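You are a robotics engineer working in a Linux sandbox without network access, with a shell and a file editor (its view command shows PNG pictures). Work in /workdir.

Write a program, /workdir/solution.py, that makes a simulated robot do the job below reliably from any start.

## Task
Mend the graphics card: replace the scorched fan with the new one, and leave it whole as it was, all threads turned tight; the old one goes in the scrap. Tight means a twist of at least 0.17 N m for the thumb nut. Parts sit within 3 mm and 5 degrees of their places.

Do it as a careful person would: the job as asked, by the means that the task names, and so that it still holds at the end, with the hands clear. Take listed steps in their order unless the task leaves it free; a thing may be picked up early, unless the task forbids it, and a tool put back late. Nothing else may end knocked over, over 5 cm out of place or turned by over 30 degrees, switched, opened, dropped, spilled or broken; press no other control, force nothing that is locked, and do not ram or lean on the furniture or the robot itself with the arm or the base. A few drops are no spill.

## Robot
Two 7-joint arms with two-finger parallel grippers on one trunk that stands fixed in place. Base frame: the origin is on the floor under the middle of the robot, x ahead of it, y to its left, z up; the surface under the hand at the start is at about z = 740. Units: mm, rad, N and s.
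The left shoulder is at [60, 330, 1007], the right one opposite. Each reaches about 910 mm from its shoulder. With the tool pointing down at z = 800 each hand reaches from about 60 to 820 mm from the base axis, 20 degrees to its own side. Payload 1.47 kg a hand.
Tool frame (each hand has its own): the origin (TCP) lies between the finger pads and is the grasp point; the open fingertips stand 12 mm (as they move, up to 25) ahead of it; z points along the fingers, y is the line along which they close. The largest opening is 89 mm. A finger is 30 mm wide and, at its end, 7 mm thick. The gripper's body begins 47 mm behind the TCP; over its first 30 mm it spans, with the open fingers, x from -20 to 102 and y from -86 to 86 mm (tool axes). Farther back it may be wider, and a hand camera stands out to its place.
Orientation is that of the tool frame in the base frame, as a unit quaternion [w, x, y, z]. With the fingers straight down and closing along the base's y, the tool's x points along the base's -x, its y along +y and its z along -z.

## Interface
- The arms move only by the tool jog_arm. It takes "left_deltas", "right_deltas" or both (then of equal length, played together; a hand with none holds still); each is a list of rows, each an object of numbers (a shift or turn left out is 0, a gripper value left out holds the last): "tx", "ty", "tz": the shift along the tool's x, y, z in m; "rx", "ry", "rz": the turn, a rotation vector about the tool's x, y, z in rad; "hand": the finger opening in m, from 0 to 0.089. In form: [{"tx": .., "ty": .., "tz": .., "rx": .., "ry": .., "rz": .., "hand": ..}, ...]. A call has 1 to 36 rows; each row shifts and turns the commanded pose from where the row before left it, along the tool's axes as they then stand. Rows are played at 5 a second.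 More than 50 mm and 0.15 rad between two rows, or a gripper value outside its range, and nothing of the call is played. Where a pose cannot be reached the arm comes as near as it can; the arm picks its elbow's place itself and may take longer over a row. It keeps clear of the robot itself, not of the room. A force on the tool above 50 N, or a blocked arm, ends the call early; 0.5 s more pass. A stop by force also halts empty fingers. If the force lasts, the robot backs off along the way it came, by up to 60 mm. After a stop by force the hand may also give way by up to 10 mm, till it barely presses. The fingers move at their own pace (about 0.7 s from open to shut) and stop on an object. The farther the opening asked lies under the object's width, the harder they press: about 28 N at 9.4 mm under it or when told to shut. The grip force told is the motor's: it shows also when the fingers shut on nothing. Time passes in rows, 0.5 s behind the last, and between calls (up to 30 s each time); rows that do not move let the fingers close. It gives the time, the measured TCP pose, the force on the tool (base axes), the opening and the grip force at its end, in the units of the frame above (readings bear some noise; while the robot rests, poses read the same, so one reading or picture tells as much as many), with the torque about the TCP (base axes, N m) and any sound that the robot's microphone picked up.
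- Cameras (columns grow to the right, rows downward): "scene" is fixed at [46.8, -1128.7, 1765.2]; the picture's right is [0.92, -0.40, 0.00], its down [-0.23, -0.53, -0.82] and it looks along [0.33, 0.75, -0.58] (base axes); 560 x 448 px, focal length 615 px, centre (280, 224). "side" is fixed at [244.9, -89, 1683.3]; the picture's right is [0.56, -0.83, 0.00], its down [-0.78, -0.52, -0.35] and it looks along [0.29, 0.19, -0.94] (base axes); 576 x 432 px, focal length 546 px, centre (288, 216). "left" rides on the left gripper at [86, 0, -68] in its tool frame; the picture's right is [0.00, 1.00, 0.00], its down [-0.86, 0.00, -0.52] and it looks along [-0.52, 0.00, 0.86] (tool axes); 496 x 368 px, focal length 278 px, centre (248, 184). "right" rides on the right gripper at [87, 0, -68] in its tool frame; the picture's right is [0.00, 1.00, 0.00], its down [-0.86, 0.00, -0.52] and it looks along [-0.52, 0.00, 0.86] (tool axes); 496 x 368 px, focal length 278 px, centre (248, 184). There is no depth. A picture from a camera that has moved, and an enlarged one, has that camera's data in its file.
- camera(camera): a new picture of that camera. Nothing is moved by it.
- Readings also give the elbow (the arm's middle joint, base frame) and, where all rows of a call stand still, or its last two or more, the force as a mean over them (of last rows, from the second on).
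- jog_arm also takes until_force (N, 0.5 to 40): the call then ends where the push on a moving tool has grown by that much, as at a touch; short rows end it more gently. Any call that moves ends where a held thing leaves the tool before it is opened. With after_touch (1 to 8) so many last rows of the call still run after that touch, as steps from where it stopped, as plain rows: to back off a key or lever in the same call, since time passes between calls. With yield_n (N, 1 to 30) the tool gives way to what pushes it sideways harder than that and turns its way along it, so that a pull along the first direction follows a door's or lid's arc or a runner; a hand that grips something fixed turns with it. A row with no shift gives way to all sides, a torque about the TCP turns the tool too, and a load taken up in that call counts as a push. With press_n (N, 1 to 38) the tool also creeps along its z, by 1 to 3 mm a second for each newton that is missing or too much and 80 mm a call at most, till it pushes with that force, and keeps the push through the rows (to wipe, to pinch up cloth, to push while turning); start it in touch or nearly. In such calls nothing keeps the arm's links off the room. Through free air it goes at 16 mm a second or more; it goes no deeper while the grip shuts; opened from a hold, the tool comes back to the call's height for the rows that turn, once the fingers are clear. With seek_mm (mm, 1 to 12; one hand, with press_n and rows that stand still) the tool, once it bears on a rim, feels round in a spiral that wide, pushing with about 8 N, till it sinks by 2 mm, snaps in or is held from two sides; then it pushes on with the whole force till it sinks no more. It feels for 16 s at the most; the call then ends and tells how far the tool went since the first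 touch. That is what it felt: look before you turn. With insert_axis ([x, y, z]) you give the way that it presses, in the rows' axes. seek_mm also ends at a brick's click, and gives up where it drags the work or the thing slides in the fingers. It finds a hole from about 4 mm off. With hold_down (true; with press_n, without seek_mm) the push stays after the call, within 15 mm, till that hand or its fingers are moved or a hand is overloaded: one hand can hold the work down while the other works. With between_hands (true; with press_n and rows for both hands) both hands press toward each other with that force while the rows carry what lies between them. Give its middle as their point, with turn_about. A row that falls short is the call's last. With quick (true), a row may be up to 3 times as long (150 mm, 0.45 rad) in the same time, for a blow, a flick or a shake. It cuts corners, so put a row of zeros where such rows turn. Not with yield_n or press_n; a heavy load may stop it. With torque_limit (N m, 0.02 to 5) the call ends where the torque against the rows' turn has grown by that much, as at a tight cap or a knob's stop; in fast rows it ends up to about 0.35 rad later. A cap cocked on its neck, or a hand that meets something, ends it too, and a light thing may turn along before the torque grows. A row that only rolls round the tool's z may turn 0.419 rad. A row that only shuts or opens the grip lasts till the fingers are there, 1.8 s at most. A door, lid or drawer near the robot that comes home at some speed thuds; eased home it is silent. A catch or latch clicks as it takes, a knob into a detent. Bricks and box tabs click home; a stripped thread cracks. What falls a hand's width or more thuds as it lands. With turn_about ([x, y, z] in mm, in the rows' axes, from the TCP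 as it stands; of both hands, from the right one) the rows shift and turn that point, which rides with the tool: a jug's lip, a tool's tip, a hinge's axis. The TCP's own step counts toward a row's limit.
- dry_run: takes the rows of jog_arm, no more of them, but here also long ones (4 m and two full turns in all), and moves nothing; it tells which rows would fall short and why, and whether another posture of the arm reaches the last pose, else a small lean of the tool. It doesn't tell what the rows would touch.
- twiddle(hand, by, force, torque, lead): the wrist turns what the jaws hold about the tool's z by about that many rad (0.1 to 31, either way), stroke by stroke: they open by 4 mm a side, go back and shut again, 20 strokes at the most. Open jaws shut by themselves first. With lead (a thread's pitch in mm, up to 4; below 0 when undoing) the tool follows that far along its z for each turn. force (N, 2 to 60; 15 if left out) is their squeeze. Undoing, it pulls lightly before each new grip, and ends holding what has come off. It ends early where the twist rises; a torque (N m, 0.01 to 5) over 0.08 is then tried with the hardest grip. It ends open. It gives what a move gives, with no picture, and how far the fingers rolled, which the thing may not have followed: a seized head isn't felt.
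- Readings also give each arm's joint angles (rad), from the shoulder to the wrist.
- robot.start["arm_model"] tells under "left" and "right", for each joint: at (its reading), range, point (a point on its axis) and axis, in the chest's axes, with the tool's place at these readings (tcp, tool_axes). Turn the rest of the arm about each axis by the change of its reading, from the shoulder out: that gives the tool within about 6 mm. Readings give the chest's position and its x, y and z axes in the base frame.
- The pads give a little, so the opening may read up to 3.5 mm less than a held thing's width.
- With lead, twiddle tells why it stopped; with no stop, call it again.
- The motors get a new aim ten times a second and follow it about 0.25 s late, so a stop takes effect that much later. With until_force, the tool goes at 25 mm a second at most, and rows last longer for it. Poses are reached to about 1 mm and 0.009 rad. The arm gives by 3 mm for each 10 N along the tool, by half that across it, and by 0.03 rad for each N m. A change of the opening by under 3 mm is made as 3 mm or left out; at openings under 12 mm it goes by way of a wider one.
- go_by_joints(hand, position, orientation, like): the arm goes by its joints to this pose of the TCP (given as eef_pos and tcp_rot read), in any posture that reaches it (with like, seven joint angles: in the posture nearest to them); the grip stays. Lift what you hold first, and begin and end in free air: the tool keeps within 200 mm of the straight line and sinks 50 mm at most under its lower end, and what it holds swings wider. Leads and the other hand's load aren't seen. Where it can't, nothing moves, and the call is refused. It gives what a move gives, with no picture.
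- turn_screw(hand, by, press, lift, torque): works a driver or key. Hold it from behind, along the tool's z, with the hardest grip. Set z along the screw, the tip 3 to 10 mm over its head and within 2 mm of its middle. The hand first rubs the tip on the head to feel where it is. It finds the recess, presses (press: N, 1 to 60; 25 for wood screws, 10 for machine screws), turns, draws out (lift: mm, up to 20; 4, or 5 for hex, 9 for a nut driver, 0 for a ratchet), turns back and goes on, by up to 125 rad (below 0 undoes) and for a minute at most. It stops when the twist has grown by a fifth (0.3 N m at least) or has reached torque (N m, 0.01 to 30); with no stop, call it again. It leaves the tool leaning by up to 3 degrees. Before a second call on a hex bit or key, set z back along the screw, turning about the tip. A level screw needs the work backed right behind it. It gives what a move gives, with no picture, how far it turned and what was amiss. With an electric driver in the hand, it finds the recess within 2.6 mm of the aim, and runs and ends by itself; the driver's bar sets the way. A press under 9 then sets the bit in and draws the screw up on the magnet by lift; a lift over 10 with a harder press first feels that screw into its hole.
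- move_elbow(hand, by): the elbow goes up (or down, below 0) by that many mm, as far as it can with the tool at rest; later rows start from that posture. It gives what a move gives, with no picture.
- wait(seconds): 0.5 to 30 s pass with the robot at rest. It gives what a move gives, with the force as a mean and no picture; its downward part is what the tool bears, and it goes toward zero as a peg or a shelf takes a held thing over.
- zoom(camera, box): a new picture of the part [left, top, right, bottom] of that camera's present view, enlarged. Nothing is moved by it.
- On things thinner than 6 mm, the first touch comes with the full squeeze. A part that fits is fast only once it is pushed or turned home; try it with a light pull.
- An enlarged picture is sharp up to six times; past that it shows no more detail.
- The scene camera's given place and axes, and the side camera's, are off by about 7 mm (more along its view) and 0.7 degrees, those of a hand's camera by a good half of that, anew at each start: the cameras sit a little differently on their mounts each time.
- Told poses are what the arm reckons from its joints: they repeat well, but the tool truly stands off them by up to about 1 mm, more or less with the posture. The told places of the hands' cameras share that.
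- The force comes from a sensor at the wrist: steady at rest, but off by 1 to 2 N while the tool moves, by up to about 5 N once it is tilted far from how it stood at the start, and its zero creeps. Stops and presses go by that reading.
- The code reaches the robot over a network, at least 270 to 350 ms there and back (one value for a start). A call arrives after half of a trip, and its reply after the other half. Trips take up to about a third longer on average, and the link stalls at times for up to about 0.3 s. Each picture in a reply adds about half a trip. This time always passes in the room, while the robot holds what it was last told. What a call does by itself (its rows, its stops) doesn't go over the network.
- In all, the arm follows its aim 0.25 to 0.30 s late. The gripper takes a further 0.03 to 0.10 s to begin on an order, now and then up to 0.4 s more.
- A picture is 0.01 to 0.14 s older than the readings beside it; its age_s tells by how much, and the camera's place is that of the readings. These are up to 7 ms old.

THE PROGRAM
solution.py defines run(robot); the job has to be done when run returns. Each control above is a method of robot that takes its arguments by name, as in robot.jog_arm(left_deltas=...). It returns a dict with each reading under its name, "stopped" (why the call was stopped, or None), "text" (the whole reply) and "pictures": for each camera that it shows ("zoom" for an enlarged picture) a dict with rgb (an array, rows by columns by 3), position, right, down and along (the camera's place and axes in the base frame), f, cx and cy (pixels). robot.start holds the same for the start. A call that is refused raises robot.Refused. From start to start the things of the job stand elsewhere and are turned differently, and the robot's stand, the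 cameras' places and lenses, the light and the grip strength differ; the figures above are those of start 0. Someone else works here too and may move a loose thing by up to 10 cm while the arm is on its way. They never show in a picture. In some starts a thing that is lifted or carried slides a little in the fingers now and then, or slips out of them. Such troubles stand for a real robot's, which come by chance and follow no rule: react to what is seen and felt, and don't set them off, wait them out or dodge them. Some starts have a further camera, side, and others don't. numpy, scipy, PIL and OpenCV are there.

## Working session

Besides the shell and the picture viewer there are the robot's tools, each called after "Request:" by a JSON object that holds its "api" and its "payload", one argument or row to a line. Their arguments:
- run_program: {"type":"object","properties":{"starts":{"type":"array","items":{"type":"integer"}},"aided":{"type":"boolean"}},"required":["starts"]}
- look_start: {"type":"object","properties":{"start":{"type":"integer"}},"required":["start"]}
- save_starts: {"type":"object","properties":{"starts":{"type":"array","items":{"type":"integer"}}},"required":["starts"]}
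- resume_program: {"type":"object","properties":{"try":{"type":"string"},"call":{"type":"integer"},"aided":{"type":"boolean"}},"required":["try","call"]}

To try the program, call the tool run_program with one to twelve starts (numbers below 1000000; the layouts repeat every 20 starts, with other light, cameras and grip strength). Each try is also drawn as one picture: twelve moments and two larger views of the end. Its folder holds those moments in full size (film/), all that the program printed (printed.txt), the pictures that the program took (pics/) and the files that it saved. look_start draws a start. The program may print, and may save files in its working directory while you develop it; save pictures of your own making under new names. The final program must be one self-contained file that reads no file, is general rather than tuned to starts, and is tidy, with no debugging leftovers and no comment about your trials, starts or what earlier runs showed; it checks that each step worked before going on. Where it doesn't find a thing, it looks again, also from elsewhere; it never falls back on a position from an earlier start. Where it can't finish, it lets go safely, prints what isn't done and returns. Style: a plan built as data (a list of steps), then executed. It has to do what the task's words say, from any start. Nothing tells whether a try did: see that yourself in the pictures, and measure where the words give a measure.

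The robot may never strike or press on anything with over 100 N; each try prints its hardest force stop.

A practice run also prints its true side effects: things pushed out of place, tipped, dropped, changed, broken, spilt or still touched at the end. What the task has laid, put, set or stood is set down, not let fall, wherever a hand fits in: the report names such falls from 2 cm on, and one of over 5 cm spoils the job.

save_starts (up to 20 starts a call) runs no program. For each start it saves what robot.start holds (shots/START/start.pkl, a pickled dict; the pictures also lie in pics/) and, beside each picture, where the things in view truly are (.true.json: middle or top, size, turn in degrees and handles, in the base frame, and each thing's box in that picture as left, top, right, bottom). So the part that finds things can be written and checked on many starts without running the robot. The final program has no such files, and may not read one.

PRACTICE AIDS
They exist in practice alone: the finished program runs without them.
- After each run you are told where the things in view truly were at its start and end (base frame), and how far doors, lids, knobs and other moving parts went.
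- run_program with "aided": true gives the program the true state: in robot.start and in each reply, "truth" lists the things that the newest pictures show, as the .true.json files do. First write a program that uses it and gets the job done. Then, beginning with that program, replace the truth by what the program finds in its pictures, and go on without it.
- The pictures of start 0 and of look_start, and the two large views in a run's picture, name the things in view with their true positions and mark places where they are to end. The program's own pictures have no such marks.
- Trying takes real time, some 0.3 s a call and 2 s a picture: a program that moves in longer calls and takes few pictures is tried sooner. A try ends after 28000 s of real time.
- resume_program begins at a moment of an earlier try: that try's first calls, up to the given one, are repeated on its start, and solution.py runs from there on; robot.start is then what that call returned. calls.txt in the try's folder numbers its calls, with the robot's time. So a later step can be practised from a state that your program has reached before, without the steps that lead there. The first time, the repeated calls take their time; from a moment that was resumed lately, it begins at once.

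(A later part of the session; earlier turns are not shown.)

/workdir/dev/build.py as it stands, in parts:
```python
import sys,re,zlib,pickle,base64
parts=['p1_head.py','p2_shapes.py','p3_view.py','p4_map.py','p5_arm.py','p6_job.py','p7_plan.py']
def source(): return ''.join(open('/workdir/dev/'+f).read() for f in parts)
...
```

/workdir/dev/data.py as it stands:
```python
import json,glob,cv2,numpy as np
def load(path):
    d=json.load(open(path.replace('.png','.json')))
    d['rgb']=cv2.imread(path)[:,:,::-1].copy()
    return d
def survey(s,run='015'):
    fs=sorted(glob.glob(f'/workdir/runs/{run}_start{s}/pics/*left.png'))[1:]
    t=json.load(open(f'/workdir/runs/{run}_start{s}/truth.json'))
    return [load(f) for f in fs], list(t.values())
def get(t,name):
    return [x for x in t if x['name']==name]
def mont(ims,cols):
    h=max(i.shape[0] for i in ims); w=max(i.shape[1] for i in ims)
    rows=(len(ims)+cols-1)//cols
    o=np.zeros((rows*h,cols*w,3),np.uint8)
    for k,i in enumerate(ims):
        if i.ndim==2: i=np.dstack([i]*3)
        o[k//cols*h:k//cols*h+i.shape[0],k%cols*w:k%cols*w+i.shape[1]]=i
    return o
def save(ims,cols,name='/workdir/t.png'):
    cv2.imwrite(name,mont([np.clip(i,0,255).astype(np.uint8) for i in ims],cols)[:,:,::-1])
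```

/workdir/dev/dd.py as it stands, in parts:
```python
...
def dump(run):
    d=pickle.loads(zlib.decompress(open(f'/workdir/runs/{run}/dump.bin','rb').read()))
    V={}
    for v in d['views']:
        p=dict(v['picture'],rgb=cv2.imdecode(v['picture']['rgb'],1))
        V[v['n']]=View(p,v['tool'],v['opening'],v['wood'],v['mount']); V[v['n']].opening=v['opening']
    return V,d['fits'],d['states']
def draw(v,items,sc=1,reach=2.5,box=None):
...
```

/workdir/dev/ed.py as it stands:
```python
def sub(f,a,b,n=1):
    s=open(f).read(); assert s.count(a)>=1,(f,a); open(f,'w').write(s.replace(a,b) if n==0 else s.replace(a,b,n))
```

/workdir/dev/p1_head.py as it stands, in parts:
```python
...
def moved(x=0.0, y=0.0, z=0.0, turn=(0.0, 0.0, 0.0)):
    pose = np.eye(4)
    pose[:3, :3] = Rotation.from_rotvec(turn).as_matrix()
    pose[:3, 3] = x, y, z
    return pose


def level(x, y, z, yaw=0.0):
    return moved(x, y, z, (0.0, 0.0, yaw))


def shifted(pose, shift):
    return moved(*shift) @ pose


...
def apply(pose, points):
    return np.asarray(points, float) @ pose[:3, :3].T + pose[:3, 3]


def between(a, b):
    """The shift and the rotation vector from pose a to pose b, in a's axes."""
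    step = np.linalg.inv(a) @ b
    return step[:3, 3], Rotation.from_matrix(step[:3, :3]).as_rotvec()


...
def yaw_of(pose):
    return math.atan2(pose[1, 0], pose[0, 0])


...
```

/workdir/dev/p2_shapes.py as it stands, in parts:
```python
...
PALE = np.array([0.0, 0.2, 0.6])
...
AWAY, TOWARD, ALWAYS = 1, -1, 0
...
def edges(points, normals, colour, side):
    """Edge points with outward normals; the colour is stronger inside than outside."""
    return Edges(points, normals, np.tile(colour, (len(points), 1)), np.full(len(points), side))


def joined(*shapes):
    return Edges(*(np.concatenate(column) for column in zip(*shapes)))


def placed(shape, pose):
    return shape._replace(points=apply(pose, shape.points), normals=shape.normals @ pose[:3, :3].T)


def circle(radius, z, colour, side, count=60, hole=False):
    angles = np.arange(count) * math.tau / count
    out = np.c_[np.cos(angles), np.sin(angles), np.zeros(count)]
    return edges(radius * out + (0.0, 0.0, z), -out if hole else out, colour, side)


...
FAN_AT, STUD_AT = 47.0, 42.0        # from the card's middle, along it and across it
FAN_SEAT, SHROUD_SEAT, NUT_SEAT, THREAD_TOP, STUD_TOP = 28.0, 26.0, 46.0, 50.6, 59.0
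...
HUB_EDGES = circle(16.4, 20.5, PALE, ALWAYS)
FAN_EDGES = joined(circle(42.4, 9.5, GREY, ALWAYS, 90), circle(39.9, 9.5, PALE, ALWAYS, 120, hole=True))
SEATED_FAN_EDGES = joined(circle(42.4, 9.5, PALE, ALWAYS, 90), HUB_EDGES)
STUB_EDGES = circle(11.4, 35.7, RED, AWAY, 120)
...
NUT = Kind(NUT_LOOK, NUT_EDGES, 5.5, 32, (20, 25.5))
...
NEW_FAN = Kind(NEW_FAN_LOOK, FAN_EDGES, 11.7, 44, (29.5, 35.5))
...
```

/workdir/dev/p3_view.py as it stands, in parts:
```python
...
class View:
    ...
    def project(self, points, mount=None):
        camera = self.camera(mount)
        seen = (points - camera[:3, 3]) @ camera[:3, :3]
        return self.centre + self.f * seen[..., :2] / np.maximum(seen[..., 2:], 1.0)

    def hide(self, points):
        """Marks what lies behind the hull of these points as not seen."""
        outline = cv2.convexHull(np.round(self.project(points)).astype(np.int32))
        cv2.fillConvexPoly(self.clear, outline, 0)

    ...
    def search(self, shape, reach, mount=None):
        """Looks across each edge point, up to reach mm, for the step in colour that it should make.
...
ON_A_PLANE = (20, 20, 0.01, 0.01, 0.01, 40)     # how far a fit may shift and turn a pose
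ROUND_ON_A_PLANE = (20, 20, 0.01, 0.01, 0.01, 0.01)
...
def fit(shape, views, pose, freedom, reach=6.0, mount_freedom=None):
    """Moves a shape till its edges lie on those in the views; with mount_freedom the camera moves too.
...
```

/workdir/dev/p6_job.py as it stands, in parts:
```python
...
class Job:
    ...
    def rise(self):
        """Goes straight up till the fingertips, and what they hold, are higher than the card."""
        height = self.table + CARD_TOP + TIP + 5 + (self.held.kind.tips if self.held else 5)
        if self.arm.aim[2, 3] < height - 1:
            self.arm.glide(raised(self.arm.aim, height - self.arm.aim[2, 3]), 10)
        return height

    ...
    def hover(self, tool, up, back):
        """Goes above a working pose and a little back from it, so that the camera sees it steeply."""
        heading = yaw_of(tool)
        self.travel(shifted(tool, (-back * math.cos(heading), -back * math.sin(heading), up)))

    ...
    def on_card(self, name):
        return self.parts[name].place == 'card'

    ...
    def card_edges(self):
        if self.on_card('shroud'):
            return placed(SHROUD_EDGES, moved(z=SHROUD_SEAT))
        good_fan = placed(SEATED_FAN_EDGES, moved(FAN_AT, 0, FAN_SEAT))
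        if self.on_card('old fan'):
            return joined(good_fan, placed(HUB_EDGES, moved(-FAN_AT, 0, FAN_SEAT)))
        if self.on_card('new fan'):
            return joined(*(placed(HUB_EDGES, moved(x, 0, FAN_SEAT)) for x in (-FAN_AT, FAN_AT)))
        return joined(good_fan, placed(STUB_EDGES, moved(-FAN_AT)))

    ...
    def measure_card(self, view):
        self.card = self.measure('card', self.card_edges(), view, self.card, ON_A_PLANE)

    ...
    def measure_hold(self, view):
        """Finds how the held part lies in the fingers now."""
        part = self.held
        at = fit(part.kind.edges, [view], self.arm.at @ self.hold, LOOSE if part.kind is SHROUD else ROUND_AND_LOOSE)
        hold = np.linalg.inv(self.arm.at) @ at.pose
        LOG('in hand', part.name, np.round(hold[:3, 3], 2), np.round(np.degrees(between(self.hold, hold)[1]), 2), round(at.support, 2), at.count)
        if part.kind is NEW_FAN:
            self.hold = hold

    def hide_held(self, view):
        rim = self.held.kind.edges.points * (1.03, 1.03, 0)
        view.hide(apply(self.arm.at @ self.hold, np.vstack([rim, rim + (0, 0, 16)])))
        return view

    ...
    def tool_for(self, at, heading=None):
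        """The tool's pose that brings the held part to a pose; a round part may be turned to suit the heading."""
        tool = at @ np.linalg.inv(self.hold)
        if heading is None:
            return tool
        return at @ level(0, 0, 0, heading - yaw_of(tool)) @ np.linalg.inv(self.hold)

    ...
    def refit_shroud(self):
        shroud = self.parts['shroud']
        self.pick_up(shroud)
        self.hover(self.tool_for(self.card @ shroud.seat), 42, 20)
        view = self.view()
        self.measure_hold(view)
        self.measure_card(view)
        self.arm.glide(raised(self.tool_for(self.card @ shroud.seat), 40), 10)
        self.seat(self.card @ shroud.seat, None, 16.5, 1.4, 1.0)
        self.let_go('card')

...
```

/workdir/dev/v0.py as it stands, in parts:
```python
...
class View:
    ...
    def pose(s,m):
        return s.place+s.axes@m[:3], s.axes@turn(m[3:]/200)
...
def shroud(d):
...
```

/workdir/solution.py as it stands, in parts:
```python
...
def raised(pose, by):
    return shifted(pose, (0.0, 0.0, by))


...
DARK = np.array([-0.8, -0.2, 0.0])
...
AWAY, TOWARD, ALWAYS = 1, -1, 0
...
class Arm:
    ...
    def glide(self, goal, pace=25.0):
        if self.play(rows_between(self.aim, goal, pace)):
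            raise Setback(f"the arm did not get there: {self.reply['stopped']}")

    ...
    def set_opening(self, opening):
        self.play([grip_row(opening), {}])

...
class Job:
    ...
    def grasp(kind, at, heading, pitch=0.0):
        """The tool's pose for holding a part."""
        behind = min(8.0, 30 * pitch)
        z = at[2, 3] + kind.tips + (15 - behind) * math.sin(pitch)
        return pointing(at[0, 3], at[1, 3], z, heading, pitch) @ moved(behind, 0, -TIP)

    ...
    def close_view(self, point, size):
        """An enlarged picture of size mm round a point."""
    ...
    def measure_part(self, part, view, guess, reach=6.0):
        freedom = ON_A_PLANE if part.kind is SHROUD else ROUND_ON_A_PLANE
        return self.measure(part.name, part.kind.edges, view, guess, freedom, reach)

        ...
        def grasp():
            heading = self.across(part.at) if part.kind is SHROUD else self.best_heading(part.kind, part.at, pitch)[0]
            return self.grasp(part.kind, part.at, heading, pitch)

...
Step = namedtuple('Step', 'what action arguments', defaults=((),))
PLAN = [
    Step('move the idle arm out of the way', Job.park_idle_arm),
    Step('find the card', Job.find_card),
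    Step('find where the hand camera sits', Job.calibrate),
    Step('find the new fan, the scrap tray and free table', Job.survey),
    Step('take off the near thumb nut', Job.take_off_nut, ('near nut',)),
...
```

View /workdir/t.png

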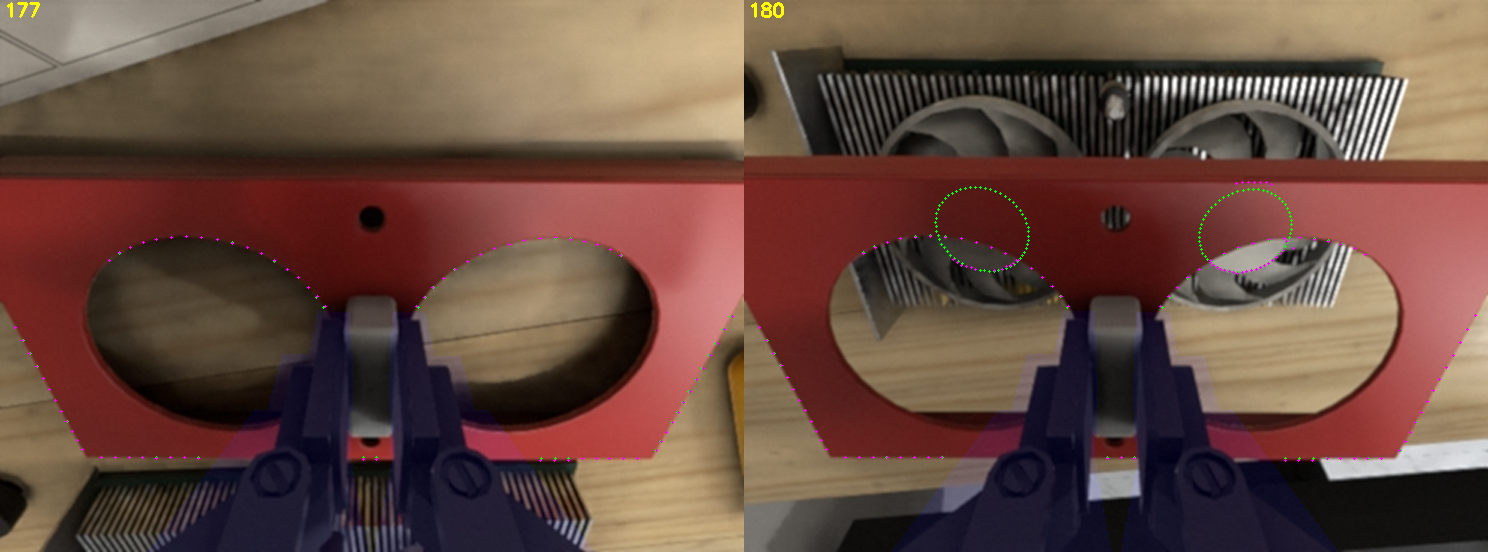

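```bash
cd /workdir/dev; python3 - <<'E'
from ed import sub
sub('p2_shapes.py',"SEATED_FAN_EDGES = joined(circle(42.4, 9.5, PALE, ALWAYS, 90), HUB_EDGES)","SEATED_FAN_EDGES = joined(circle(39.9, 9.5, PALE, ALWAYS, 120, hole=True), HUB_EDGES)")
sub('p6_job.py',"""        if self.on_card('new fan'):
            return joined(*(placed(HUB_EDGES, moved(x, 0, FAN_SEAT)) for x in (-FAN_AT, FAN_AT)))""","""        if self.on_card('new fan'):
            return joined(good_fan, placed(SEATED_FAN_EDGES, moved(-FAN_AT, 0, FAN_SEAT)))""")
sub('p6_job.py',"""        rim = self.held.kind.edges.points * (1.03, 1.03, 0)
        view.hide(apply(self.arm.at @ self.hold, np.vstack([rim, rim + (0, 0, 16)])))""","""        top = self.held.kind.edges.points * (1.03, 1.03, 1)
        view.hide(apply(self.arm.at @ self.hold, np.vstack([top, top * (1, 1, 0)])))""")
sub('p6_job.py',"""        self.hover(self.tool_for(self.card @ shroud.seat), 42, 20)
        view = self.view()
        self.measure_hold(view)
        self.measure_card(view)""","""        self.hover(self.tool_for(self.card @ shroud.seat), 50, 55)
        view = self.view()
        self.measure_hold(view)
        self.measure_card(self.hide_held(view))""")
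sub('p6_job.py',"if part.kind is NEW_FAN:\n            self.hold = hold","if part.kind is not NUT:\n            self.hold = hold")
E
cat > o3.py <<'E'
from dd import *
for run,n in (('019_start0',141),('022_start0',164)):
    V,F,S=dump(run)
    f=[f for f in F if f['n']==[n] and f['freedom']==ON_A_PLANE][0]
    print(f['result'][0][:3,3],f['result'][1:3])
    good=placed(SEATED_FAN_EDGES, moved(FAN_AT, 0, FAN_SEAT))
    sh=joined(good,placed(HUB_EDGES, moved(-FAN_AT, 0, FAN_SEAT)) if n==141 else placed(STUB_EDGES, moved(-FAN_AT)))
    for d in ((0,0,0),(4,0,0),(0,4,0),(-3,-3,0)):
        g=fit(sh,[V[n]],shifted(f['guess'],d),ON_A_PLANE); print('  ',g.pose[:3,3],np.degrees(yaw_of(g.pose)),g.support,g.count)
E
python3 o3.py; python3 build.py 022_start0 169
```

```text
[504.13 138.94 740.01] (np.float64(0.7952380952380952), 167)
   [504.14 138.99 740.  ] -98.59110347915109 0.8916666666666667 214
   [504.14 138.99 740.  ] -98.59214326485036 0.8916666666666667 214
   [504.14 138.99 740.  ] -98.59051243827754 0.8916666666666667 214
   [504.14 138.99 740.  ] -98.59317949892801 0.8875 213
[504.   138.87 740.01] (np.float64(0.8541666666666666), 123)
   [504.02 138.79 740.01] -98.00862645536421 0.8695652173913043 160
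   [504.02 138.79 740.01] -98.00825077960837 0.8586956521739131 158
   [504.02 138.79 740.01] -98.00695145964242 0.8586956521739131 158
   [504.02 138.8  740.01] -98.00745559584155 0.8586956521739131 158
built 1144 lines
```

Request:
{"api": "resume_program", "payload": {
  "try": "022_start0",
  "call": 16,
  "aided": true
}}

```text
start 0: the program ran to its end; ended at 34 s after 1 calls; force stops 0; side effects: none; picture: runs/023_start0/film.png
truly, at the start (base frame, mm): graphics card middle [506.0, 137.0, 769.0], turned -100.0 degrees; fan shroud middle [508.0, 136.0, 784.0], turned -100.0 degrees; fan middle [545.0, 372.0, 750.0], turned 153.0 degrees; fan middle [499.0, 89.0, 778.0], turned -100.0 degrees; thumb nut middle [466.0, 143.0, 794.0], turned -100.0 degrees; thumb nut middle [549.0, 128.0, 794.0], turned -100.0 degrees; scorched fan middle [516.0, 182.0, 778.0], turned -100.0 degrees; scrap top [550.0, -98.0, 744.0], turned 108.0 degrees; scrap tray middle [550.0, -98.0, 750.0], turned -72.0 degrees; key switch middle [520.0, -215.0, 748.0], turned -90.0 degrees; key switch middle [570.0, -215.0, 748.0], turned -90.0 degrees; key switch middle [470.0, -215.0, 748.0], turned -90.0 degrees; gold knob middle [625.0, -240.0, 748.0], turned -90.0 degrees; key switch middle [520.0, -265.0, 748.0], turned -90.0 degrees; key switch middle [570.0, -265.0, 748.0], turned -90.0 degrees; key switch middle [470.0, -265.0, 748.0], turned -90.0 degrees
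truly, at the end (base frame, mm): graphics card middle [506.0, 137.0, 769.0], turned -100.0 degrees; fan shroud middle [508.0, 136.0, 784.0], turned -100.0 degrees; fan middle [545.0, 372.0, 750.0], turned 153.0 degrees; fan middle [499.0, 89.0, 778.0], turned -100.0 degrees; thumb nut middle [466.0, 143.0, 794.0], turned -100.0 degrees; thumb nut middle [549.0, 128.0, 794.0], turned -100.0 degrees; scorched fan middle [516.0, 182.0, 778.0], turned -100.0 degrees; scrap top [550.0, -98.0, 744.0], turned 108.0 degrees; scrap tray middle [550.0, -98.0, 750.0], turned -72.0 degrees; keypad circuit board middle [380.0, -315.0, 763.0], turned -90.0 degrees; leaflet middle [817.0, 93.0, 873.0], turned -86.0 degrees; key switch middle [470.0, -265.0, 748.0], turned -90.0 degrees; switch plate middle [380.0, -485.0, 756.0], turned -90.0 degrees; key switch middle [470.0, -215.0, 748.0], turned -90.0 degrees; key switch middle [520.0, -265.0, 748.0], turned -90.0 degrees; macro pad case middle [523.0, -400.0, 750.0], turned -90.0 degrees
Not done: put the shroud back - the arm did not get there: None
```

Request:
{"api": "resume_program", "payload": {
  "try": "022_start0",
  "call": 169,
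  "aided": true
}}

```text
start 0: the program ran to its end; ended at 932 s after 154 calls; force stops 0; side effects: none; picture: runs/024_start0/film.png
truly, at the start (base frame, mm): graphics card middle [506.0, 137.0, 769.0], turned -100.0 degrees; fan shroud middle [508.0, 136.0, 784.0], turned -100.0 degrees; fan middle [545.0, 372.0, 750.0], turned 153.0 degrees; fan middle [499.0, 89.0, 778.0], turned -100.0 degrees; thumb nut middle [466.0, 143.0, 794.0], turned -100.0 degrees; thumb nut middle [549.0, 128.0, 794.0], turned -100.0 degrees; scorched fan middle [516.0, 182.0, 778.0], turned -100.0 degrees; scrap top [550.0, -98.0, 744.0], turned 108.0 degrees; scrap tray middle [550.0, -98.0, 750.0], turned -72.0 degrees; key switch middle [520.0, -215.0, 748.0], turned -90.0 degrees; key switch middle [570.0, -215.0, 748.0], turned -90.0 degrees; key switch middle [470.0, -215.0, 748.0], turned -90.0 degrees; gold knob middle [625.0, -240.0, 748.0], turned -90.0 degrees; key switch middle [520.0, -265.0, 748.0], turned -90.0 degrees; key switch middle [570.0, -265.0, 748.0], turned -90.0 degrees; key switch middle [470.0, -265.0, 748.0], turned -90.0 degrees
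truly, at the end (base frame, mm): graphics card middle [502.0, 141.0, 769.0], turned -98.0 degrees; fan shroud middle [504.0, 141.0, 784.0], turned -98.0 degrees; fan middle [511.0, 186.0, 778.0], turned 130.0 degrees; fan middle [497.0, 93.0, 778.0], turned -99.0 degrees; thumb nut middle [462.0, 146.0, 794.0], turned -77.0 degrees; thumb nut middle [545.0, 134.0, 794.0], turned -84.0 degrees; scorched fan middle [551.0, -98.0, 754.0], turned -123.0 degrees; scrap top [550.0, -98.0, 744.0], turned 108.0 degrees; keypad circuit board middle [380.0, -315.0, 763.0], turned -90.0 degrees; key switch middle [470.0, -265.0, 748.0], turned -90.0 degrees; switch plate middle [380.0, -485.0, 756.0], turned -90.0 degrees; key switch middle [470.0, -215.0, 748.0], turned -90.0 degrees; key switch middle [520.0, -265.0, 748.0], turned -90.0 degrees; macro pad case middle [523.0, -400.0, 750.0], turned -90.0 degrees; plate rest middle [380.0, -485.0, 747.0], turned -90.0 degrees; key switch middle [520.0, -215.0, 748.0], turned -90.0 degrees
done
```

```bash
cd /workdir; grep -v "^[0-9]" runs/024_start0/log.txt | grep -v truth | cut -c1-330 ; grep -n "twiddle\|torque_limit" runs/024_start0/log.txt | grep -v LOG | tail -5 | cut -c1-400; cd dev; python3 dd.py 024_start0 3 1.0
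```

```text
   [169 0s] STEP put the shroud back
   [173 482s] measure shroud [632.5  100.27 739.91] -101.37 d [0.32 0.37 0.  ] 0.99 117
   [177 488s] measure shroud [632.69 100.32 739.91] -101.26 d [0.18 0.05 0.  ] 0.96 76
   [177 488s] hold shroud [-0.06 -0.32 48.19] 13.3
   [180 493s] in hand shroud [-0.34 -0.18 47.9 ] [-0.5  -0.02 -0.15] 1.0 76
   [180 493s] measure card [504.36 139.81 740.01] -97.95 d [0.36 0.94 0.  ] 0.62 105
   [183 503s] probe shroud (0, 0) True 0.69 [0.54 0.17] [-0.6, -0.3, 1.3]
   [184 505s] STEP screw the near thumb nut tight
   [188 510s] measure near nut [398.86 157.32 739.9 ] -134.87 d [-1.24  1.18 -0.  ] 1.0 33
   [192 516s] measure near nut [397.9  157.52 739.9 ] -134.87 d [-0.96  0.2  -0.  ] 1.0 13
   [192 516s] hold near nut [-1.44 -0.17 30.3 ] 22.4
   [195 520s] in hand near nut [-4.  -0.1 32.6] [-0.18 -0.8   0.  ] 1.0 13
   [195 520s] measure card [504.46 140.01 740.01] -97.86 d [0.1 0.2 0. ] 0.92 73
   [199 527s] probe near nut (0, 0) True 8.49 [ 0.28 -0.37] [-0.3, -0.5, 1.2]
   [202 531s] probe near nut (1, 0) True 8.29 [ 0.91 -0.19] [-0.2, -0.4, 1.7]
   [205 538s] probe near nut (-1, 0) True -0.11 [ 0.05 -0.35] [-1.8, -0.6, 1.3]
   [212 564s] pull 5.48 22.4 [ 0.05 -0.19 -1.8 ]
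   [223 650s] run down 0 False None [0.01, -0.11, -0.02]
   [225 654s] run down 1 False None [0.04, -0.14, -0.03]
   [227 658s] run down 2 False None [0.02, -0.09, -0.02]
   [229 662s] run down 3 False None [0.06, -0.11, -0.02]
   [231 666s] run down 4 False None [0.18, -0.1, -0.03]
   [233 669s] run down 5 False None [0.27, -0.06, -0.02]
   [235 673s] run down 6 False None [0.06, -0.12, -0.02]
   [237 677s] run down 7 False None [0.01, -0.06, -0.01]
   [239 681s] run down 8 True stopped in row 4 (left hand): the torque grew by the amount asked; the commanded pose is now the measured one [0.11, -0.02, -0.08]
   [242 697s] twiddle the twist at the wrist rose to the torque asked for t_joint angles: [0.204, -0.552, -0.157, 2.302, -0.084, 1.386, -3.058]
right_elbow: [-45.0, -360.0, 1284.1]
chest position: [0.1, -0.1, 1006.9]
chest axes: [[1.0, 0.0, 0.0], [0.0, 1.0, 0.0], [0.0, 0.0, 1.0]]
fingers rolled: 0.122
strokes: 2
stopped: the twist at the wrist rose to the torque asked for
   [246 706s] touch 0.0 [-0.4, 0.0, 1.6]
   [246 706s] STEP screw the far thumb nut tight
   [250 710s] measure far nut [566.2  284.99 739.7 ] -112.98 d [-1.56  0.89 -0.  ] 1.0 33
   [254 716s] measure far nut [565.63 285.09 739.7 ] -112.98 d [-0.57  0.11  0.  ] 1.0 13
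   [254 716s] hold far nut [-0.56 -0.3  30.2 ] 22.4
   [257 721s] in hand far nut [ 64.21   3.36 -26.27] [ 5.31 -7.58  0.02] 0.42 10
   [257 721s] measure card [503.49 140.14 740.01] -98.05 d [-0.97  0.13  0.  ] 1.0 93
   [261 728s] probe far nut (0, 0) True 7.79 [ 0.26 -0.06] [-0.2, -0.1, 1.0]
   [264 733s] probe far nut (1, 0) True 7.89 [ 0.39 -0.77] [-0.6, -0.4, 1.1]
   [267 738s] probe far nut (-1, 0) True 7.39 [ 0.33 -0.24] [-0.5, -0.9, 1.0]
   [270 742s] probe far nut (0, 1) True 7.89 [ 0.38 -0.22] [-0.5, 0.0, 1.4]
   [273 748s] probe far nut (0, -1) True 6.89 [-0.36 -0.29] [-0.8, -0.4, 0.4]
   [276 753s] probe far nut (2, 0) True 7.79 [ 0.22 -0.29] [-0.5, -0.1, 1.1]
   [279 760s] probe far nut (-2, 0) True -0.41 [ 0.6  -0.62] [0.0, -0.4, 0.3]
   [286 787s] pull 5.11 22.4 [-0.5  -0.65 -1.7 ]
   [297 872s] run down 0 False None [0.03, -0.04, -0.01]
   [299 876s] run down 1 False None [-0.05, -0.08, 0.0]
   [301 880s] run down 2 False None [0.07, -0.06, -0.02]
   [303 883s] run down 3 False None [-0.12, -0.04, -0.02]
   [305 887s] run down 4 False None [0.01, -0.05, 0.01]
   [307 891s] run down 5 False None [0.04, 0.01, -0.02]
   [309 895s] run down 6 False None [0.05, -0.12, -0.02]
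   [311 899s] run down 7 False None [-0.01, -0.12, -0.03]
   [313 903s] run down 8 True stopped in row 4 (left hand): the torque grew by the amount asked; the commanded pose is now the measured one [0.06, -0.07, -0.07]
   [316 919s] twiddle the twist at the wrist rose to the torque asked for t_joint angles: [0.206, -0.552, -0.159, 2.302, -0.084, 1.386, -3.056]
right_elbow: [-44.9, -361.1, 1283.9]
chest position: [0.1, -0.1, 1006.9]
chest axes: [[1.0, 0.0, 0.0], [0.0, 1.0, 0.0], [0.0, 0.0, 1.0]]
fingers rolled: 0.279
strokes: 2
stopped: the twist at the wrist rose to the torque asked for
   [320 928s] touch 0.4 [-0.5, -0.1, 1.5]
   [320 928s] STEP take the hand away
205:309 894.7 jog_arm 4 {'torque_limit': 0.1} p=[544.6, 133.5, 817.7] h=-31.8 w=22.4 f=[-0.2, 0.4, 0.7] house=296  
208:311 899.0 jog_arm 4 {'torque_limit': 0.1} p=[544.8, 133.5, 817.7] h=-31.8 w=22.4 f=[0.4, 2.2, 0.9] house=295  
211:313 902.9 jog_arm 4 {'torque_limit': 0.1} p=[544.4, 133.8, 817.0] h=-28.4 w=22.4 f=[-0.2, -0.3, 0.6] house=293 stopped in row 4 (left hand): the torque grew by the amount asked; the commanded pose is n 
215:316 919.1 twiddle 0 {'by': 0.7, 'torque': 0.25} p=[544.4, 133.8, 817.4] h=-15.7 w=34.3 f=[-0.5, 0.0, 0.7] house=291 the twist at the wrist rose to the torque asked for fingers rolled: 0.279 strokes: 2
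216:   [316 919s] twiddle the twist at the wrist rose to the torque asked for t_joint angles: [0.206, -0.552, -0.159, 2.302, -0.084, 1.386, -3.056]
states {169: 9, 184: 10, 246: 11, 320: 12}
```

View /workdir/t.png

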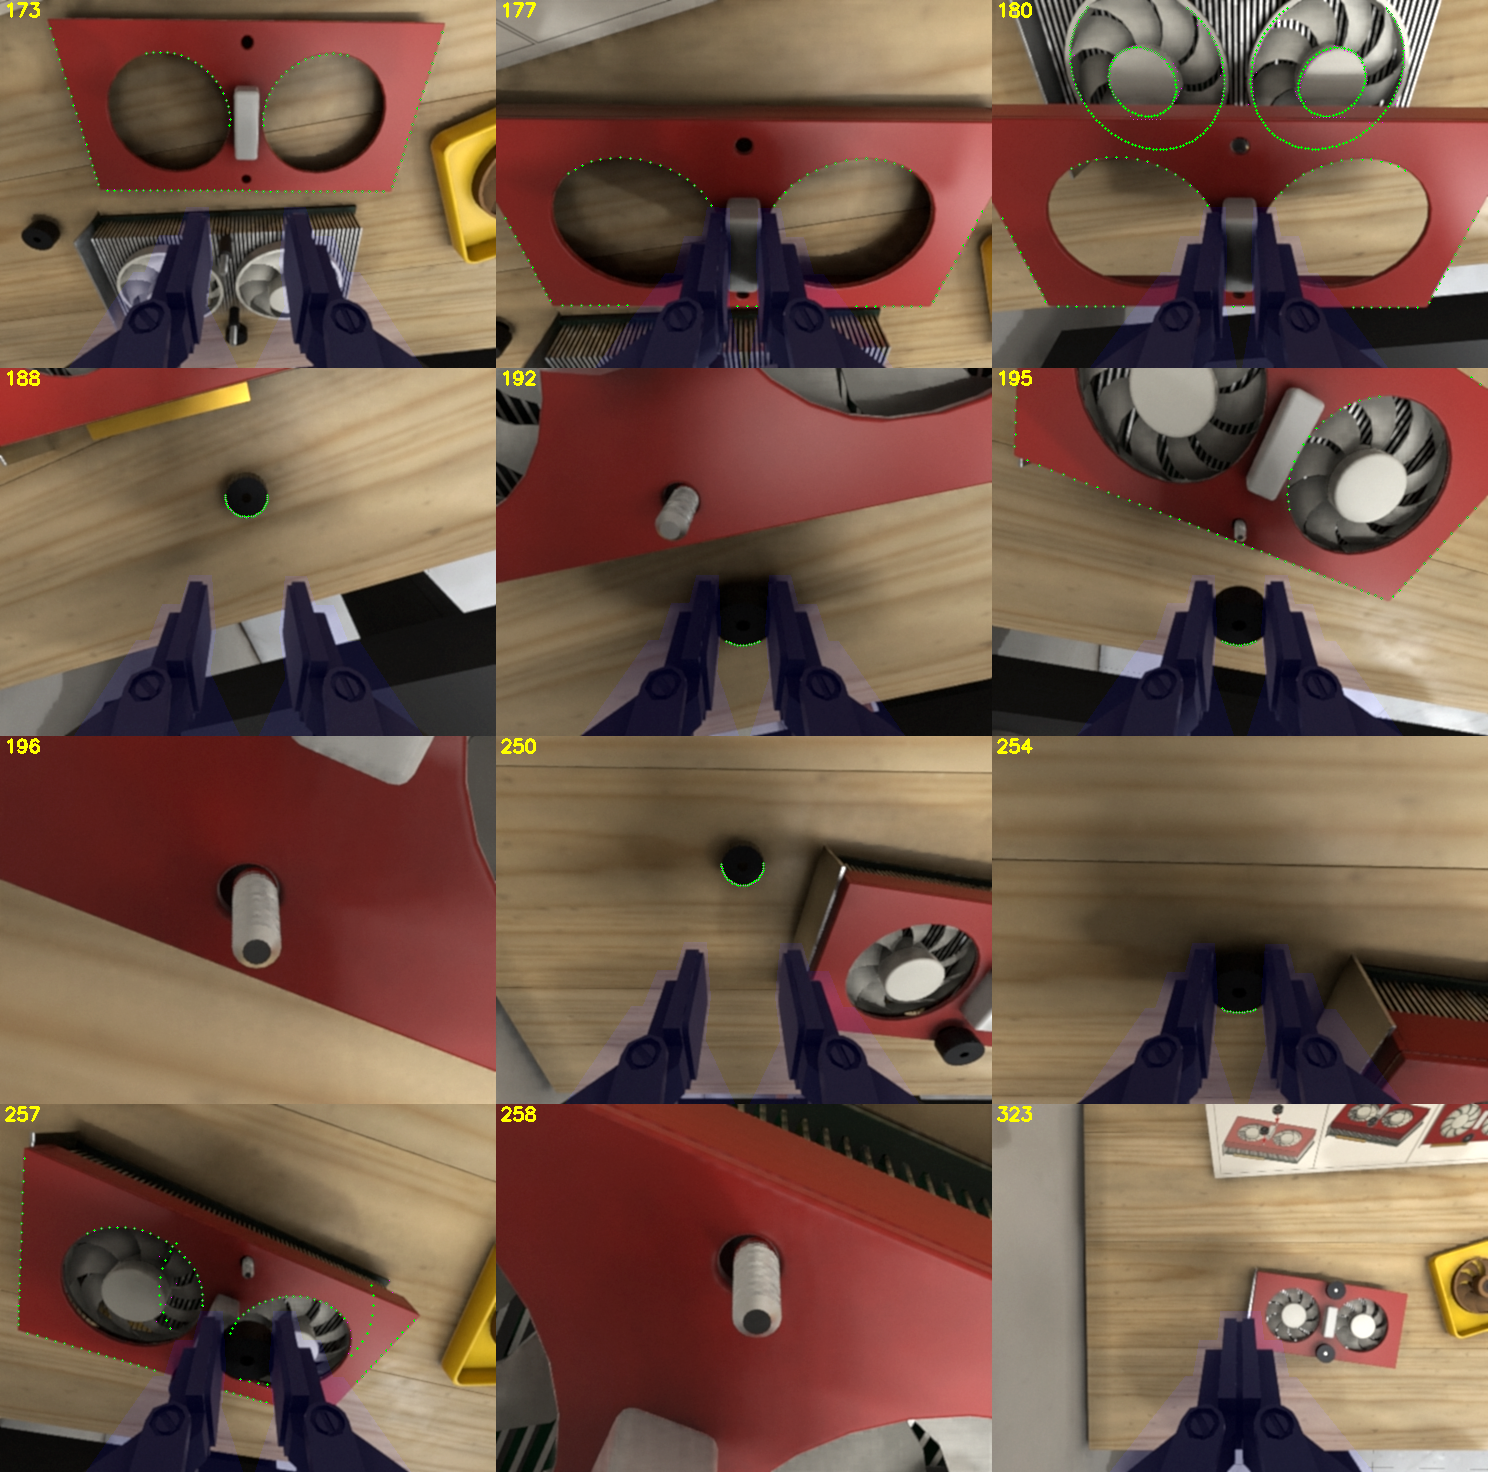

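```bash
cd /workdir; ls runs/024_start0/pics | head -30; grep -A1 "^19[25] \|^188 \|^25[047] " runs/024_start0/log.txt | grep truth | cut -c1-220;  python3 - <<'E'
import pickle
s=pickle.load(open('/workdir/shots/0/start.pkl','rb')); print(s.keys())
E
cat runs/024_start0/truth.json | head -c 700; cd dev; cat > o3.py <<'E'
from dd import *
V,F,S=dump('024_start0')
ims=[]
for n in (192,195,254,257):
    ims.append(cv2.resize(np.sqrt(np.clip(V[n].rgb[200:300,198:298],0,9))*np.float32([140,120,90])*1.6,None,fx=4,fy=4,interpolation=cv2.INTER_CUBIC))
for n in (196,258):
    ims.append(cv2.resize(V[n].rgb[110:250,180:320]*np.float32([140,120,90]),(400,400),interpolation=cv2.INTER_CUBIC))
    print(V[n].f,V[n].rgb.shape)
save(ims,3)
E
python3 o3.py
```

```text
213_left.json
213_left.png
217_left.json
217_left.png
220_left.json
220_left.png
229_left.json
229_left.png
233_left.json
233_left.png
236_left.json
236_left.png
237_zoom.json
237_zoom.png
297_left.json
297_left.png
301_left.json
301_left.png
304_left.json
304_left.png
305_zoom.json
305_zoom.png
375_left.json
375_left.png
      truth card 503 140 769 y-98 t0; shro 505 140 784 y-98 t0; fan 511 186 778 y131 t0; fan 498 93 778 y-99 t0; nut 399 157 748 y-88 t0; nut 567 285 748 y-66 t0; old 551 -98 754 y-123 t0; tray 550 -98 750 y-72 t0
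      truth card 503 140 769 y-98 t0; shro 505 140 784 y-98 t0; fan 511 186 778 y131 t0; fan 498 93 778 y-99 t0; nut 399 157 748 y-88 t0; nut 567 285 748 y-66 t0; old 551 -98 754 y-123 t0; tray 550 -98 750 y-72 t0
      truth card 503 140 769 y-98 t0; shro 505 140 784 y-98 t0; fan 511 186 778 y131 t0; fan 498 93 778 y-99 t0; nut 440 139 823 y-51 t1; nut 567 285 748 y-66 t0; old 551 -98 754 y-123 t0; tray 550 -98 750 y-72 t0
      truth card 502 140 769 y-99 t0; shro 504 140 784 y-98 t0; fan 511 186 778 y130 t0; fan 497 92 778 y-99 t0; nut 462 145 794 y-77 t0; nut 567 285 748 y-66 t0; old 551 -98 754 y-123 t0
      truth card 502 140 769 y-99 t0; shro 504 140 784 y-98 t0; fan 511 186 778 y130 t0; fan 497 92 778 y-99 t0; nut 462 145 794 y-77 t0; nut 567 285 748 y-66 t0; old 551 -98 754 y-123 t0
      truth card 502 140 769 y-99 t0; shro 504 140 784 y-98 t0; fan 511 186 778 y130 t0; fan 497 92 778 y-99 t0; nut 462 145 794 y-77 t0; nut 524 127 822 y-51 t0; old 551 -98 754 y-123 t0; tray 550 -98 750 y-72 t0
dict_keys(['stopped', 'text', 'time_s', 'left_eef_pos', 'left_tcp_rot', 'left_wrist_force', 'left_ft_torque', 'left_grip_width', 'left_finger_force', 'left_joint angles', 'left_elbow', 'right_eef_pos', 'right_tcp_rot', 'right_wrist_force', 'right_ft_torque', 'right_grip_width', 'right_finger_force', 'right_joint angles', 'right_elbow', 'chest position', 'chest axes', 'pictures', 'arm_model'])
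1230.4 (368, 496, 3)
1230.4 (368, 496, 3)cat: runs/024_start0/truth.json: No such file or directory
```

View /workdir/t.png

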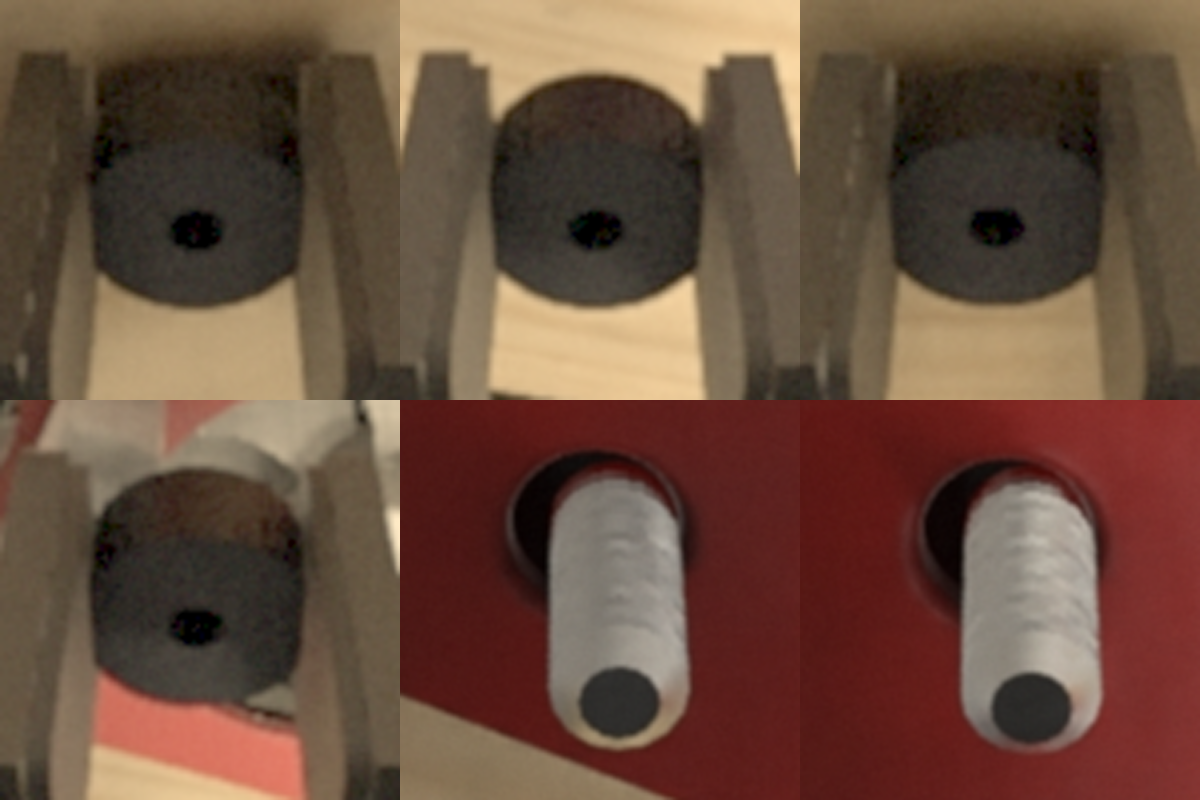

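```bash
cd /workdir/dev; cat > o3.py <<'E'
from dd import *
V,F,S=dump('024_start0')
NOT_RED=np.array([-0.5,1.3,0])
def stud_edges(r,z):
    zs=np.arange(51.0,57.1,0.3)
    line=edges(np.c_[0*zs,r+0*zs,zs],np.tile([0.,1,0],(len(zs),1)),NOT_RED,ALWAYS)
    return joined(line,placed(line,level(0,0,0,math.pi)),circle(r,z,NOT_RED,AWAY,90))
def res(sh,v,pose,reach=.8):
    s=placed(sh,pose); seen,hit,px,nn=v.search(s,reach)
    d=((px-v.project(s.points))*nn).sum(1)
    return ' '.join('%.2f'%x if h else '.' for x,h,a in list(zip(d,hit,seen))[::2] if a)
ims=[]
for n,m,seat in ((196,195,-42),(258,257,42)):
    card=[f for f in F if f['n']==[m] and f['freedom']==ON_A_PLANE][0]['result'][0]
    v=V[n]; h=yaw_of(v.tool); g=level(*(card@moved(0,seat))[:3,3],h)
    f=fit(stud_edges(2.5,57.8),[v],g,ROUND_ON_A_PLANE,3)
    print(n,'stud rel. shroud in heading axes',between(g,f.pose)[0],f.support,f.count); print(res(stud_edges(2.5,57.8),v,f.pose))
    f2=fit(circle(1.45,59,DARK,ALWAYS),[v],f.pose,ROUND_ON_A_PLANE,1);print(' top disc',between(g,f2.pose)[0],f2.support)
    ims.append(draw(v,[(stud_edges(2.5,57.8),f.pose)],2,box=200))
for n in (192,195,254,257):
    v=V[n]; g=v.tool@moved(0,0,30.2 if n>200 else 30.3)@moved(turn=(math.pi,0,0))
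    for nm,sh in (('top',circle(12.05,16,DARK,AWAY,120)),('bottom',circle(12.05,0,DARK,TOWARD,120)),('bore',circle(2.9,16,DARK,ALWAYS,40))):
        f=fit(sh,[v],g,ROUND_ON_A_PLANE,2)
        print(n,nm,(np.linalg.inv(v.tool)@f.pose)[:3,3],round(f.support,2),f.count,res(sh,v,f.pose,1.2))
for n in (188,250):
    v=V[n]; g=[f for f in F if f['n']==[n]][0]['result'][0]
    for nm,sh in (('top',circle(12.05,16,DARK,AWAY,60)),('bore',circle(2.9,16,DARK,ALWAYS,40))):
        f=fit(sh,[v],g,ROUND_ON_A_PLANE,2)
        print(n,nm,f.pose[:3,3],round(f.support,2),f.count,res(sh,v,f.pose,1.2))
save(ims,2)
E
python3 o3.py; grep "^19[01] \|^25[23] " ../runs/024_start0/log.txt | cut -c1-120
```

```text
196 stud rel. shroud in heading axes [-0.94 -0.83  0.  ] 1.0 87
0.10 0.10 0.10 0.11 0.11 0.10 0.10 0.10 0.11 0.10 0.10 0.11 0.10 0.11 0.09 0.08 0.08 0.09 0.11 0.11 0.11 0.06 0.05 0.03 0.01 0.01 -0.00 -0.01 -0.01 -0.00 -0.01 -0.00 -0.00 -0.01 0.00 -0.01 -0.01 0.00 0.01 0.02 0.04 0.05 0.07
 top disc [-0.84 -0.83  0.  ] 1.0
258 stud rel. shroud in heading axes [-0.74 -1.04  0.  ] 1.0 87
0.13 0.12 0.12 0.12 0.12 0.11 0.11 0.11 0.11 0.10 0.10 0.11 0.11 0.08 0.08 0.07 0.08 0.07 0.08 0.09 0.10 0.06 0.06 0.05 0.02 0.02 0.01 -0.01 -0.01 -0.03 -0.04 -0.03 -0.03 -0.01 0.00 -0.00 0.01 0.03 0.04 0.06 0.06 0.07 0.08
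 top disc [-0.68 -1.05  0.  ] 1.0
192 top [-1.45 -0.13 30.3 ] 1.0 25 -0.02 -0.03 -0.05 -0.01 -0.00 -0.00 0.08 0.04 0.05 -0.04 -0.03 -0.00 -0.05 0.00 -0.05
192 bottom [ 0.   0.  30.3] 0.0 0 . . . . . . . . . . . . . . . . .
192 bore [-0.64 -0.92 30.3 ] 0.02 1 . . . . . . . . . 0.54 . . . . . . . . . .
195 top [-1.24 -0.18 30.29] 1.0 25 -0.09 -0.03 -0.03 -0.00 -0.02 -0.00 0.06 0.03 0.06 -0.03 0.01 0.02 -0.02 -0.04 -0.11
195 bottom [ 0.   0.  30.3] 0.0 0 . . . . . . . . . . . . . . . . .
195 bore [-1.74 -0.39 30.29] 0.25 10 . . . . . . . . -0.03 0.08 -0.02 -0.00 -0.03 . . . . . . .
254 top [-0.56 -0.28 30.2 ] 1.0 25 0.04 0.04 0.01 0.01 0.01 -0.03 -0.07 -0.07 0.01 -0.02 0.04 -0.02 0.02 0.05
254 bottom [ 0.  -0.  30.2] 0.0 0 . . . . . . . . . . . . . . . . .
254 bore [-0.86 -0.3  30.2 ] 0.22 9 . . . . . . . . . -0.01 0.04 . . . . . -0.02 0.02 . .
257 top [-0.86 -0.14 30.2 ] 0.8 20 0.06 0.02 0.02 -0.00 0.01 -0.02 -0.11 -0.03 0.24 1.50 . -0.08 0.02 0.01
257 bottom [-0.64  0.78 30.2 ] 0.53 16 -0.05 -0.11 . . -0.65 . . . . . -0.09 -0.05 -0.03 0.12 0.18 0.22 -0.01
257 bore [-1.07 -0.29 30.2 ] 0.3 12 . . . . . . . 0.01 -0.05 0.00 0.02 -0.02 0.01 . . . . . . .
188 top [398.86 157.32 739.9 ] 1.0 33 0.02 -0.10 -0.16 -0.05 -0.05 0.01 -0.04 -0.10 -0.04 0.05 0.04 0.11 0.04 -0.07 -0.03 0.04
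188 bore [398.71 157.71 739.9 ] 0.22 9 . . . -0.05 0.00 0.08 . . . . . . . . . . . . -0.02 0.01
250 top [566.2  284.98 739.7 ] 1.0 33 -0.10 -0.22 -0.14 -0.12 -0.05 0.04 -0.09 -0.09 -0.06 -0.06 0.05 0.08 0.03 0.08 0.08 0.04
250 bore [566.2  284.99 739.7 ] 0.0 0 . . . . . . . . . . . . . . . . . . . .
190 514.1 jog_arm 6 {'until_force': 4} p=[399.4, 156.9, 770.2] h=-21.2 w=31.8 f=[-0.4, -0.2, 1.3] house=288  
191 515.6 jog_arm 2 {} p=[399.2, 156.9, 770.2] h=-21.2 w=22.4 f=[-0.4, -0.4, 1.1] house=288  
252 714.9 jog_arm 6 {'until_force': 4} p=[566.2, 284.7, 769.7] h=0.8 w=31.8 f=[-0.4, -0.1, 0.5] house=295  
253 716.5 jog_arm 2 {} p=[566.2, 284.8, 769.9] h=0.8 w=22.4 f=[-0.2, -0.2, 0.9] house=295  
```

```bash
cd /workdir/dev; cat exp.py; cat > /tmp/x.py <<'E'

def _exp(job):
    nut = job.parts['far nut']
    job.rise(); job.arm.set_opening(40)
    job.hover(job.grasp(NUT, nut.at, 0.0), 70, 30)
    nut.at = job.measure_part(nut, job.view(), nut.at, 10)
    for h in (0.0, 1.2, -1.5):
        tool = job.grasp(NUT, nut.at, h)
        for up, back in ((70, 30), (40, 60), (25, 0), (0, 0)):
            if up == 70: job.hover(tool, up, back)
            else: job.arm.glide(shifted(tool, (-back * math.cos(h), -back * math.sin(h), up)), 10)
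            v = job.last_view = job.view()
            job.measure_part(nut, v, nut.at, 3)
            if h == 0 and up in (0, 40): job.close_view(raised(nut.at, 10)[:3, 3], 40)
    job.arm.set_opening(0)
    v = job.last_view = job.view()
    job.measure_part(nut, v, nut.at, 3)
    job.arm.glide(raised(job.arm.aim, 60), 10)
    v = job.last_view = job.view()
    job.close_view(apply(job.arm.at, (0, 0, 22)), 40)
PLAN[:] = [Step('exp', _exp)]
E
python3 build.py 024_start0 184 && cat /tmp/x.py >> ../solution.py
```

```text
import sys
from build import source
s=source()+'\ndef LOG(*a): pass\n'+open(sys.argv[1]).read()
open('/workdir/solution.py','w').write(s); compile(s,'x','exec')
built 1144 lines
```

Request:
{"api": "resume_program", "payload": {
  "try": "024_start0",
  "call": 184,
  "aided": true
}}

```text
start 0: the program ran to its end; ended at 530 s after 20 calls; force stops 0; side effects: gpu shroud is still touched; picture: runs/025_start0/film.png
truly, at the start (base frame, mm): graphics card middle [506.0, 137.0, 769.0], turned -100.0 degrees; fan shroud middle [508.0, 136.0, 784.0], turned -100.0 degrees; fan middle [545.0, 372.0, 750.0], turned 153.0 degrees; fan middle [499.0, 89.0, 778.0], turned -100.0 degrees; thumb nut middle [466.0, 143.0, 794.0], turned -100.0 degrees; thumb nut middle [549.0, 128.0, 794.0], turned -100.0 degrees; scorched fan middle [516.0, 182.0, 778.0], turned -100.0 degrees; scrap top [550.0, -98.0, 744.0], turned 108.0 degrees; scrap tray middle [550.0, -98.0, 750.0], turned -72.0 degrees; key switch middle [520.0, -215.0, 748.0], turned -90.0 degrees; key switch middle [570.0, -215.0, 748.0], turned -90.0 degrees; key switch middle [470.0, -215.0, 748.0], turned -90.0 degrees; gold knob middle [625.0, -240.0,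 748.0], turned -90.0 degrees; key switch middle [520.0, -265.0, 748.0], turned -90.0 degrees; key switch middle [570.0, -265.0, 748.0], turned -90.0 degrees; key switch middle [470.0, -265.0, 748.0], turned -90.0 degrees
truly, at the end (base frame, mm): graphics card middle [521.0, 175.0, 769.0], turned -98.0 degrees; fan shroud middle [523.0, 176.0, 784.0], turned -98.0 degrees; fan middle [530.0, 221.0, 778.0], turned 130.0 degrees; fan middle [516.0, 128.0, 778.0], turned -99.0 degrees; thumb nut middle [399.0, 157.0, 748.0], turned -88.0 degrees; thumb nut middle [567.0, 287.0, 748.0], turned -68.0 degrees; scorched fan middle [551.0, -98.0, 754.0], turned -123.0 degrees; scrap top [550.0, -98.0, 744.0], turned 108.0 degrees; keypad circuit board middle [380.0, -315.0, 763.0], turned -90.0 degrees; leaflet middle [817.0, 93.0, 873.0], turned -86.0 degrees; key switch middle [470.0, -265.0, 748.0], turned -90.0 degrees; switch plate middle [380.0, -485.0, 756.0], turned -90.0 degrees; key switch middle [470.0, -215.0, 748.0], turned -90.0 degrees; key switch middle [520.0, -265.0, 748.0], turned -90.0 degrees; macro pad case middle [523.0, -400.0, 750.0], turned -90.0 degrees; plate rest middle [380.0, -485.0, 747.0], turned -90.0 degrees
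Not done: exp - the arm did not get there: None
```

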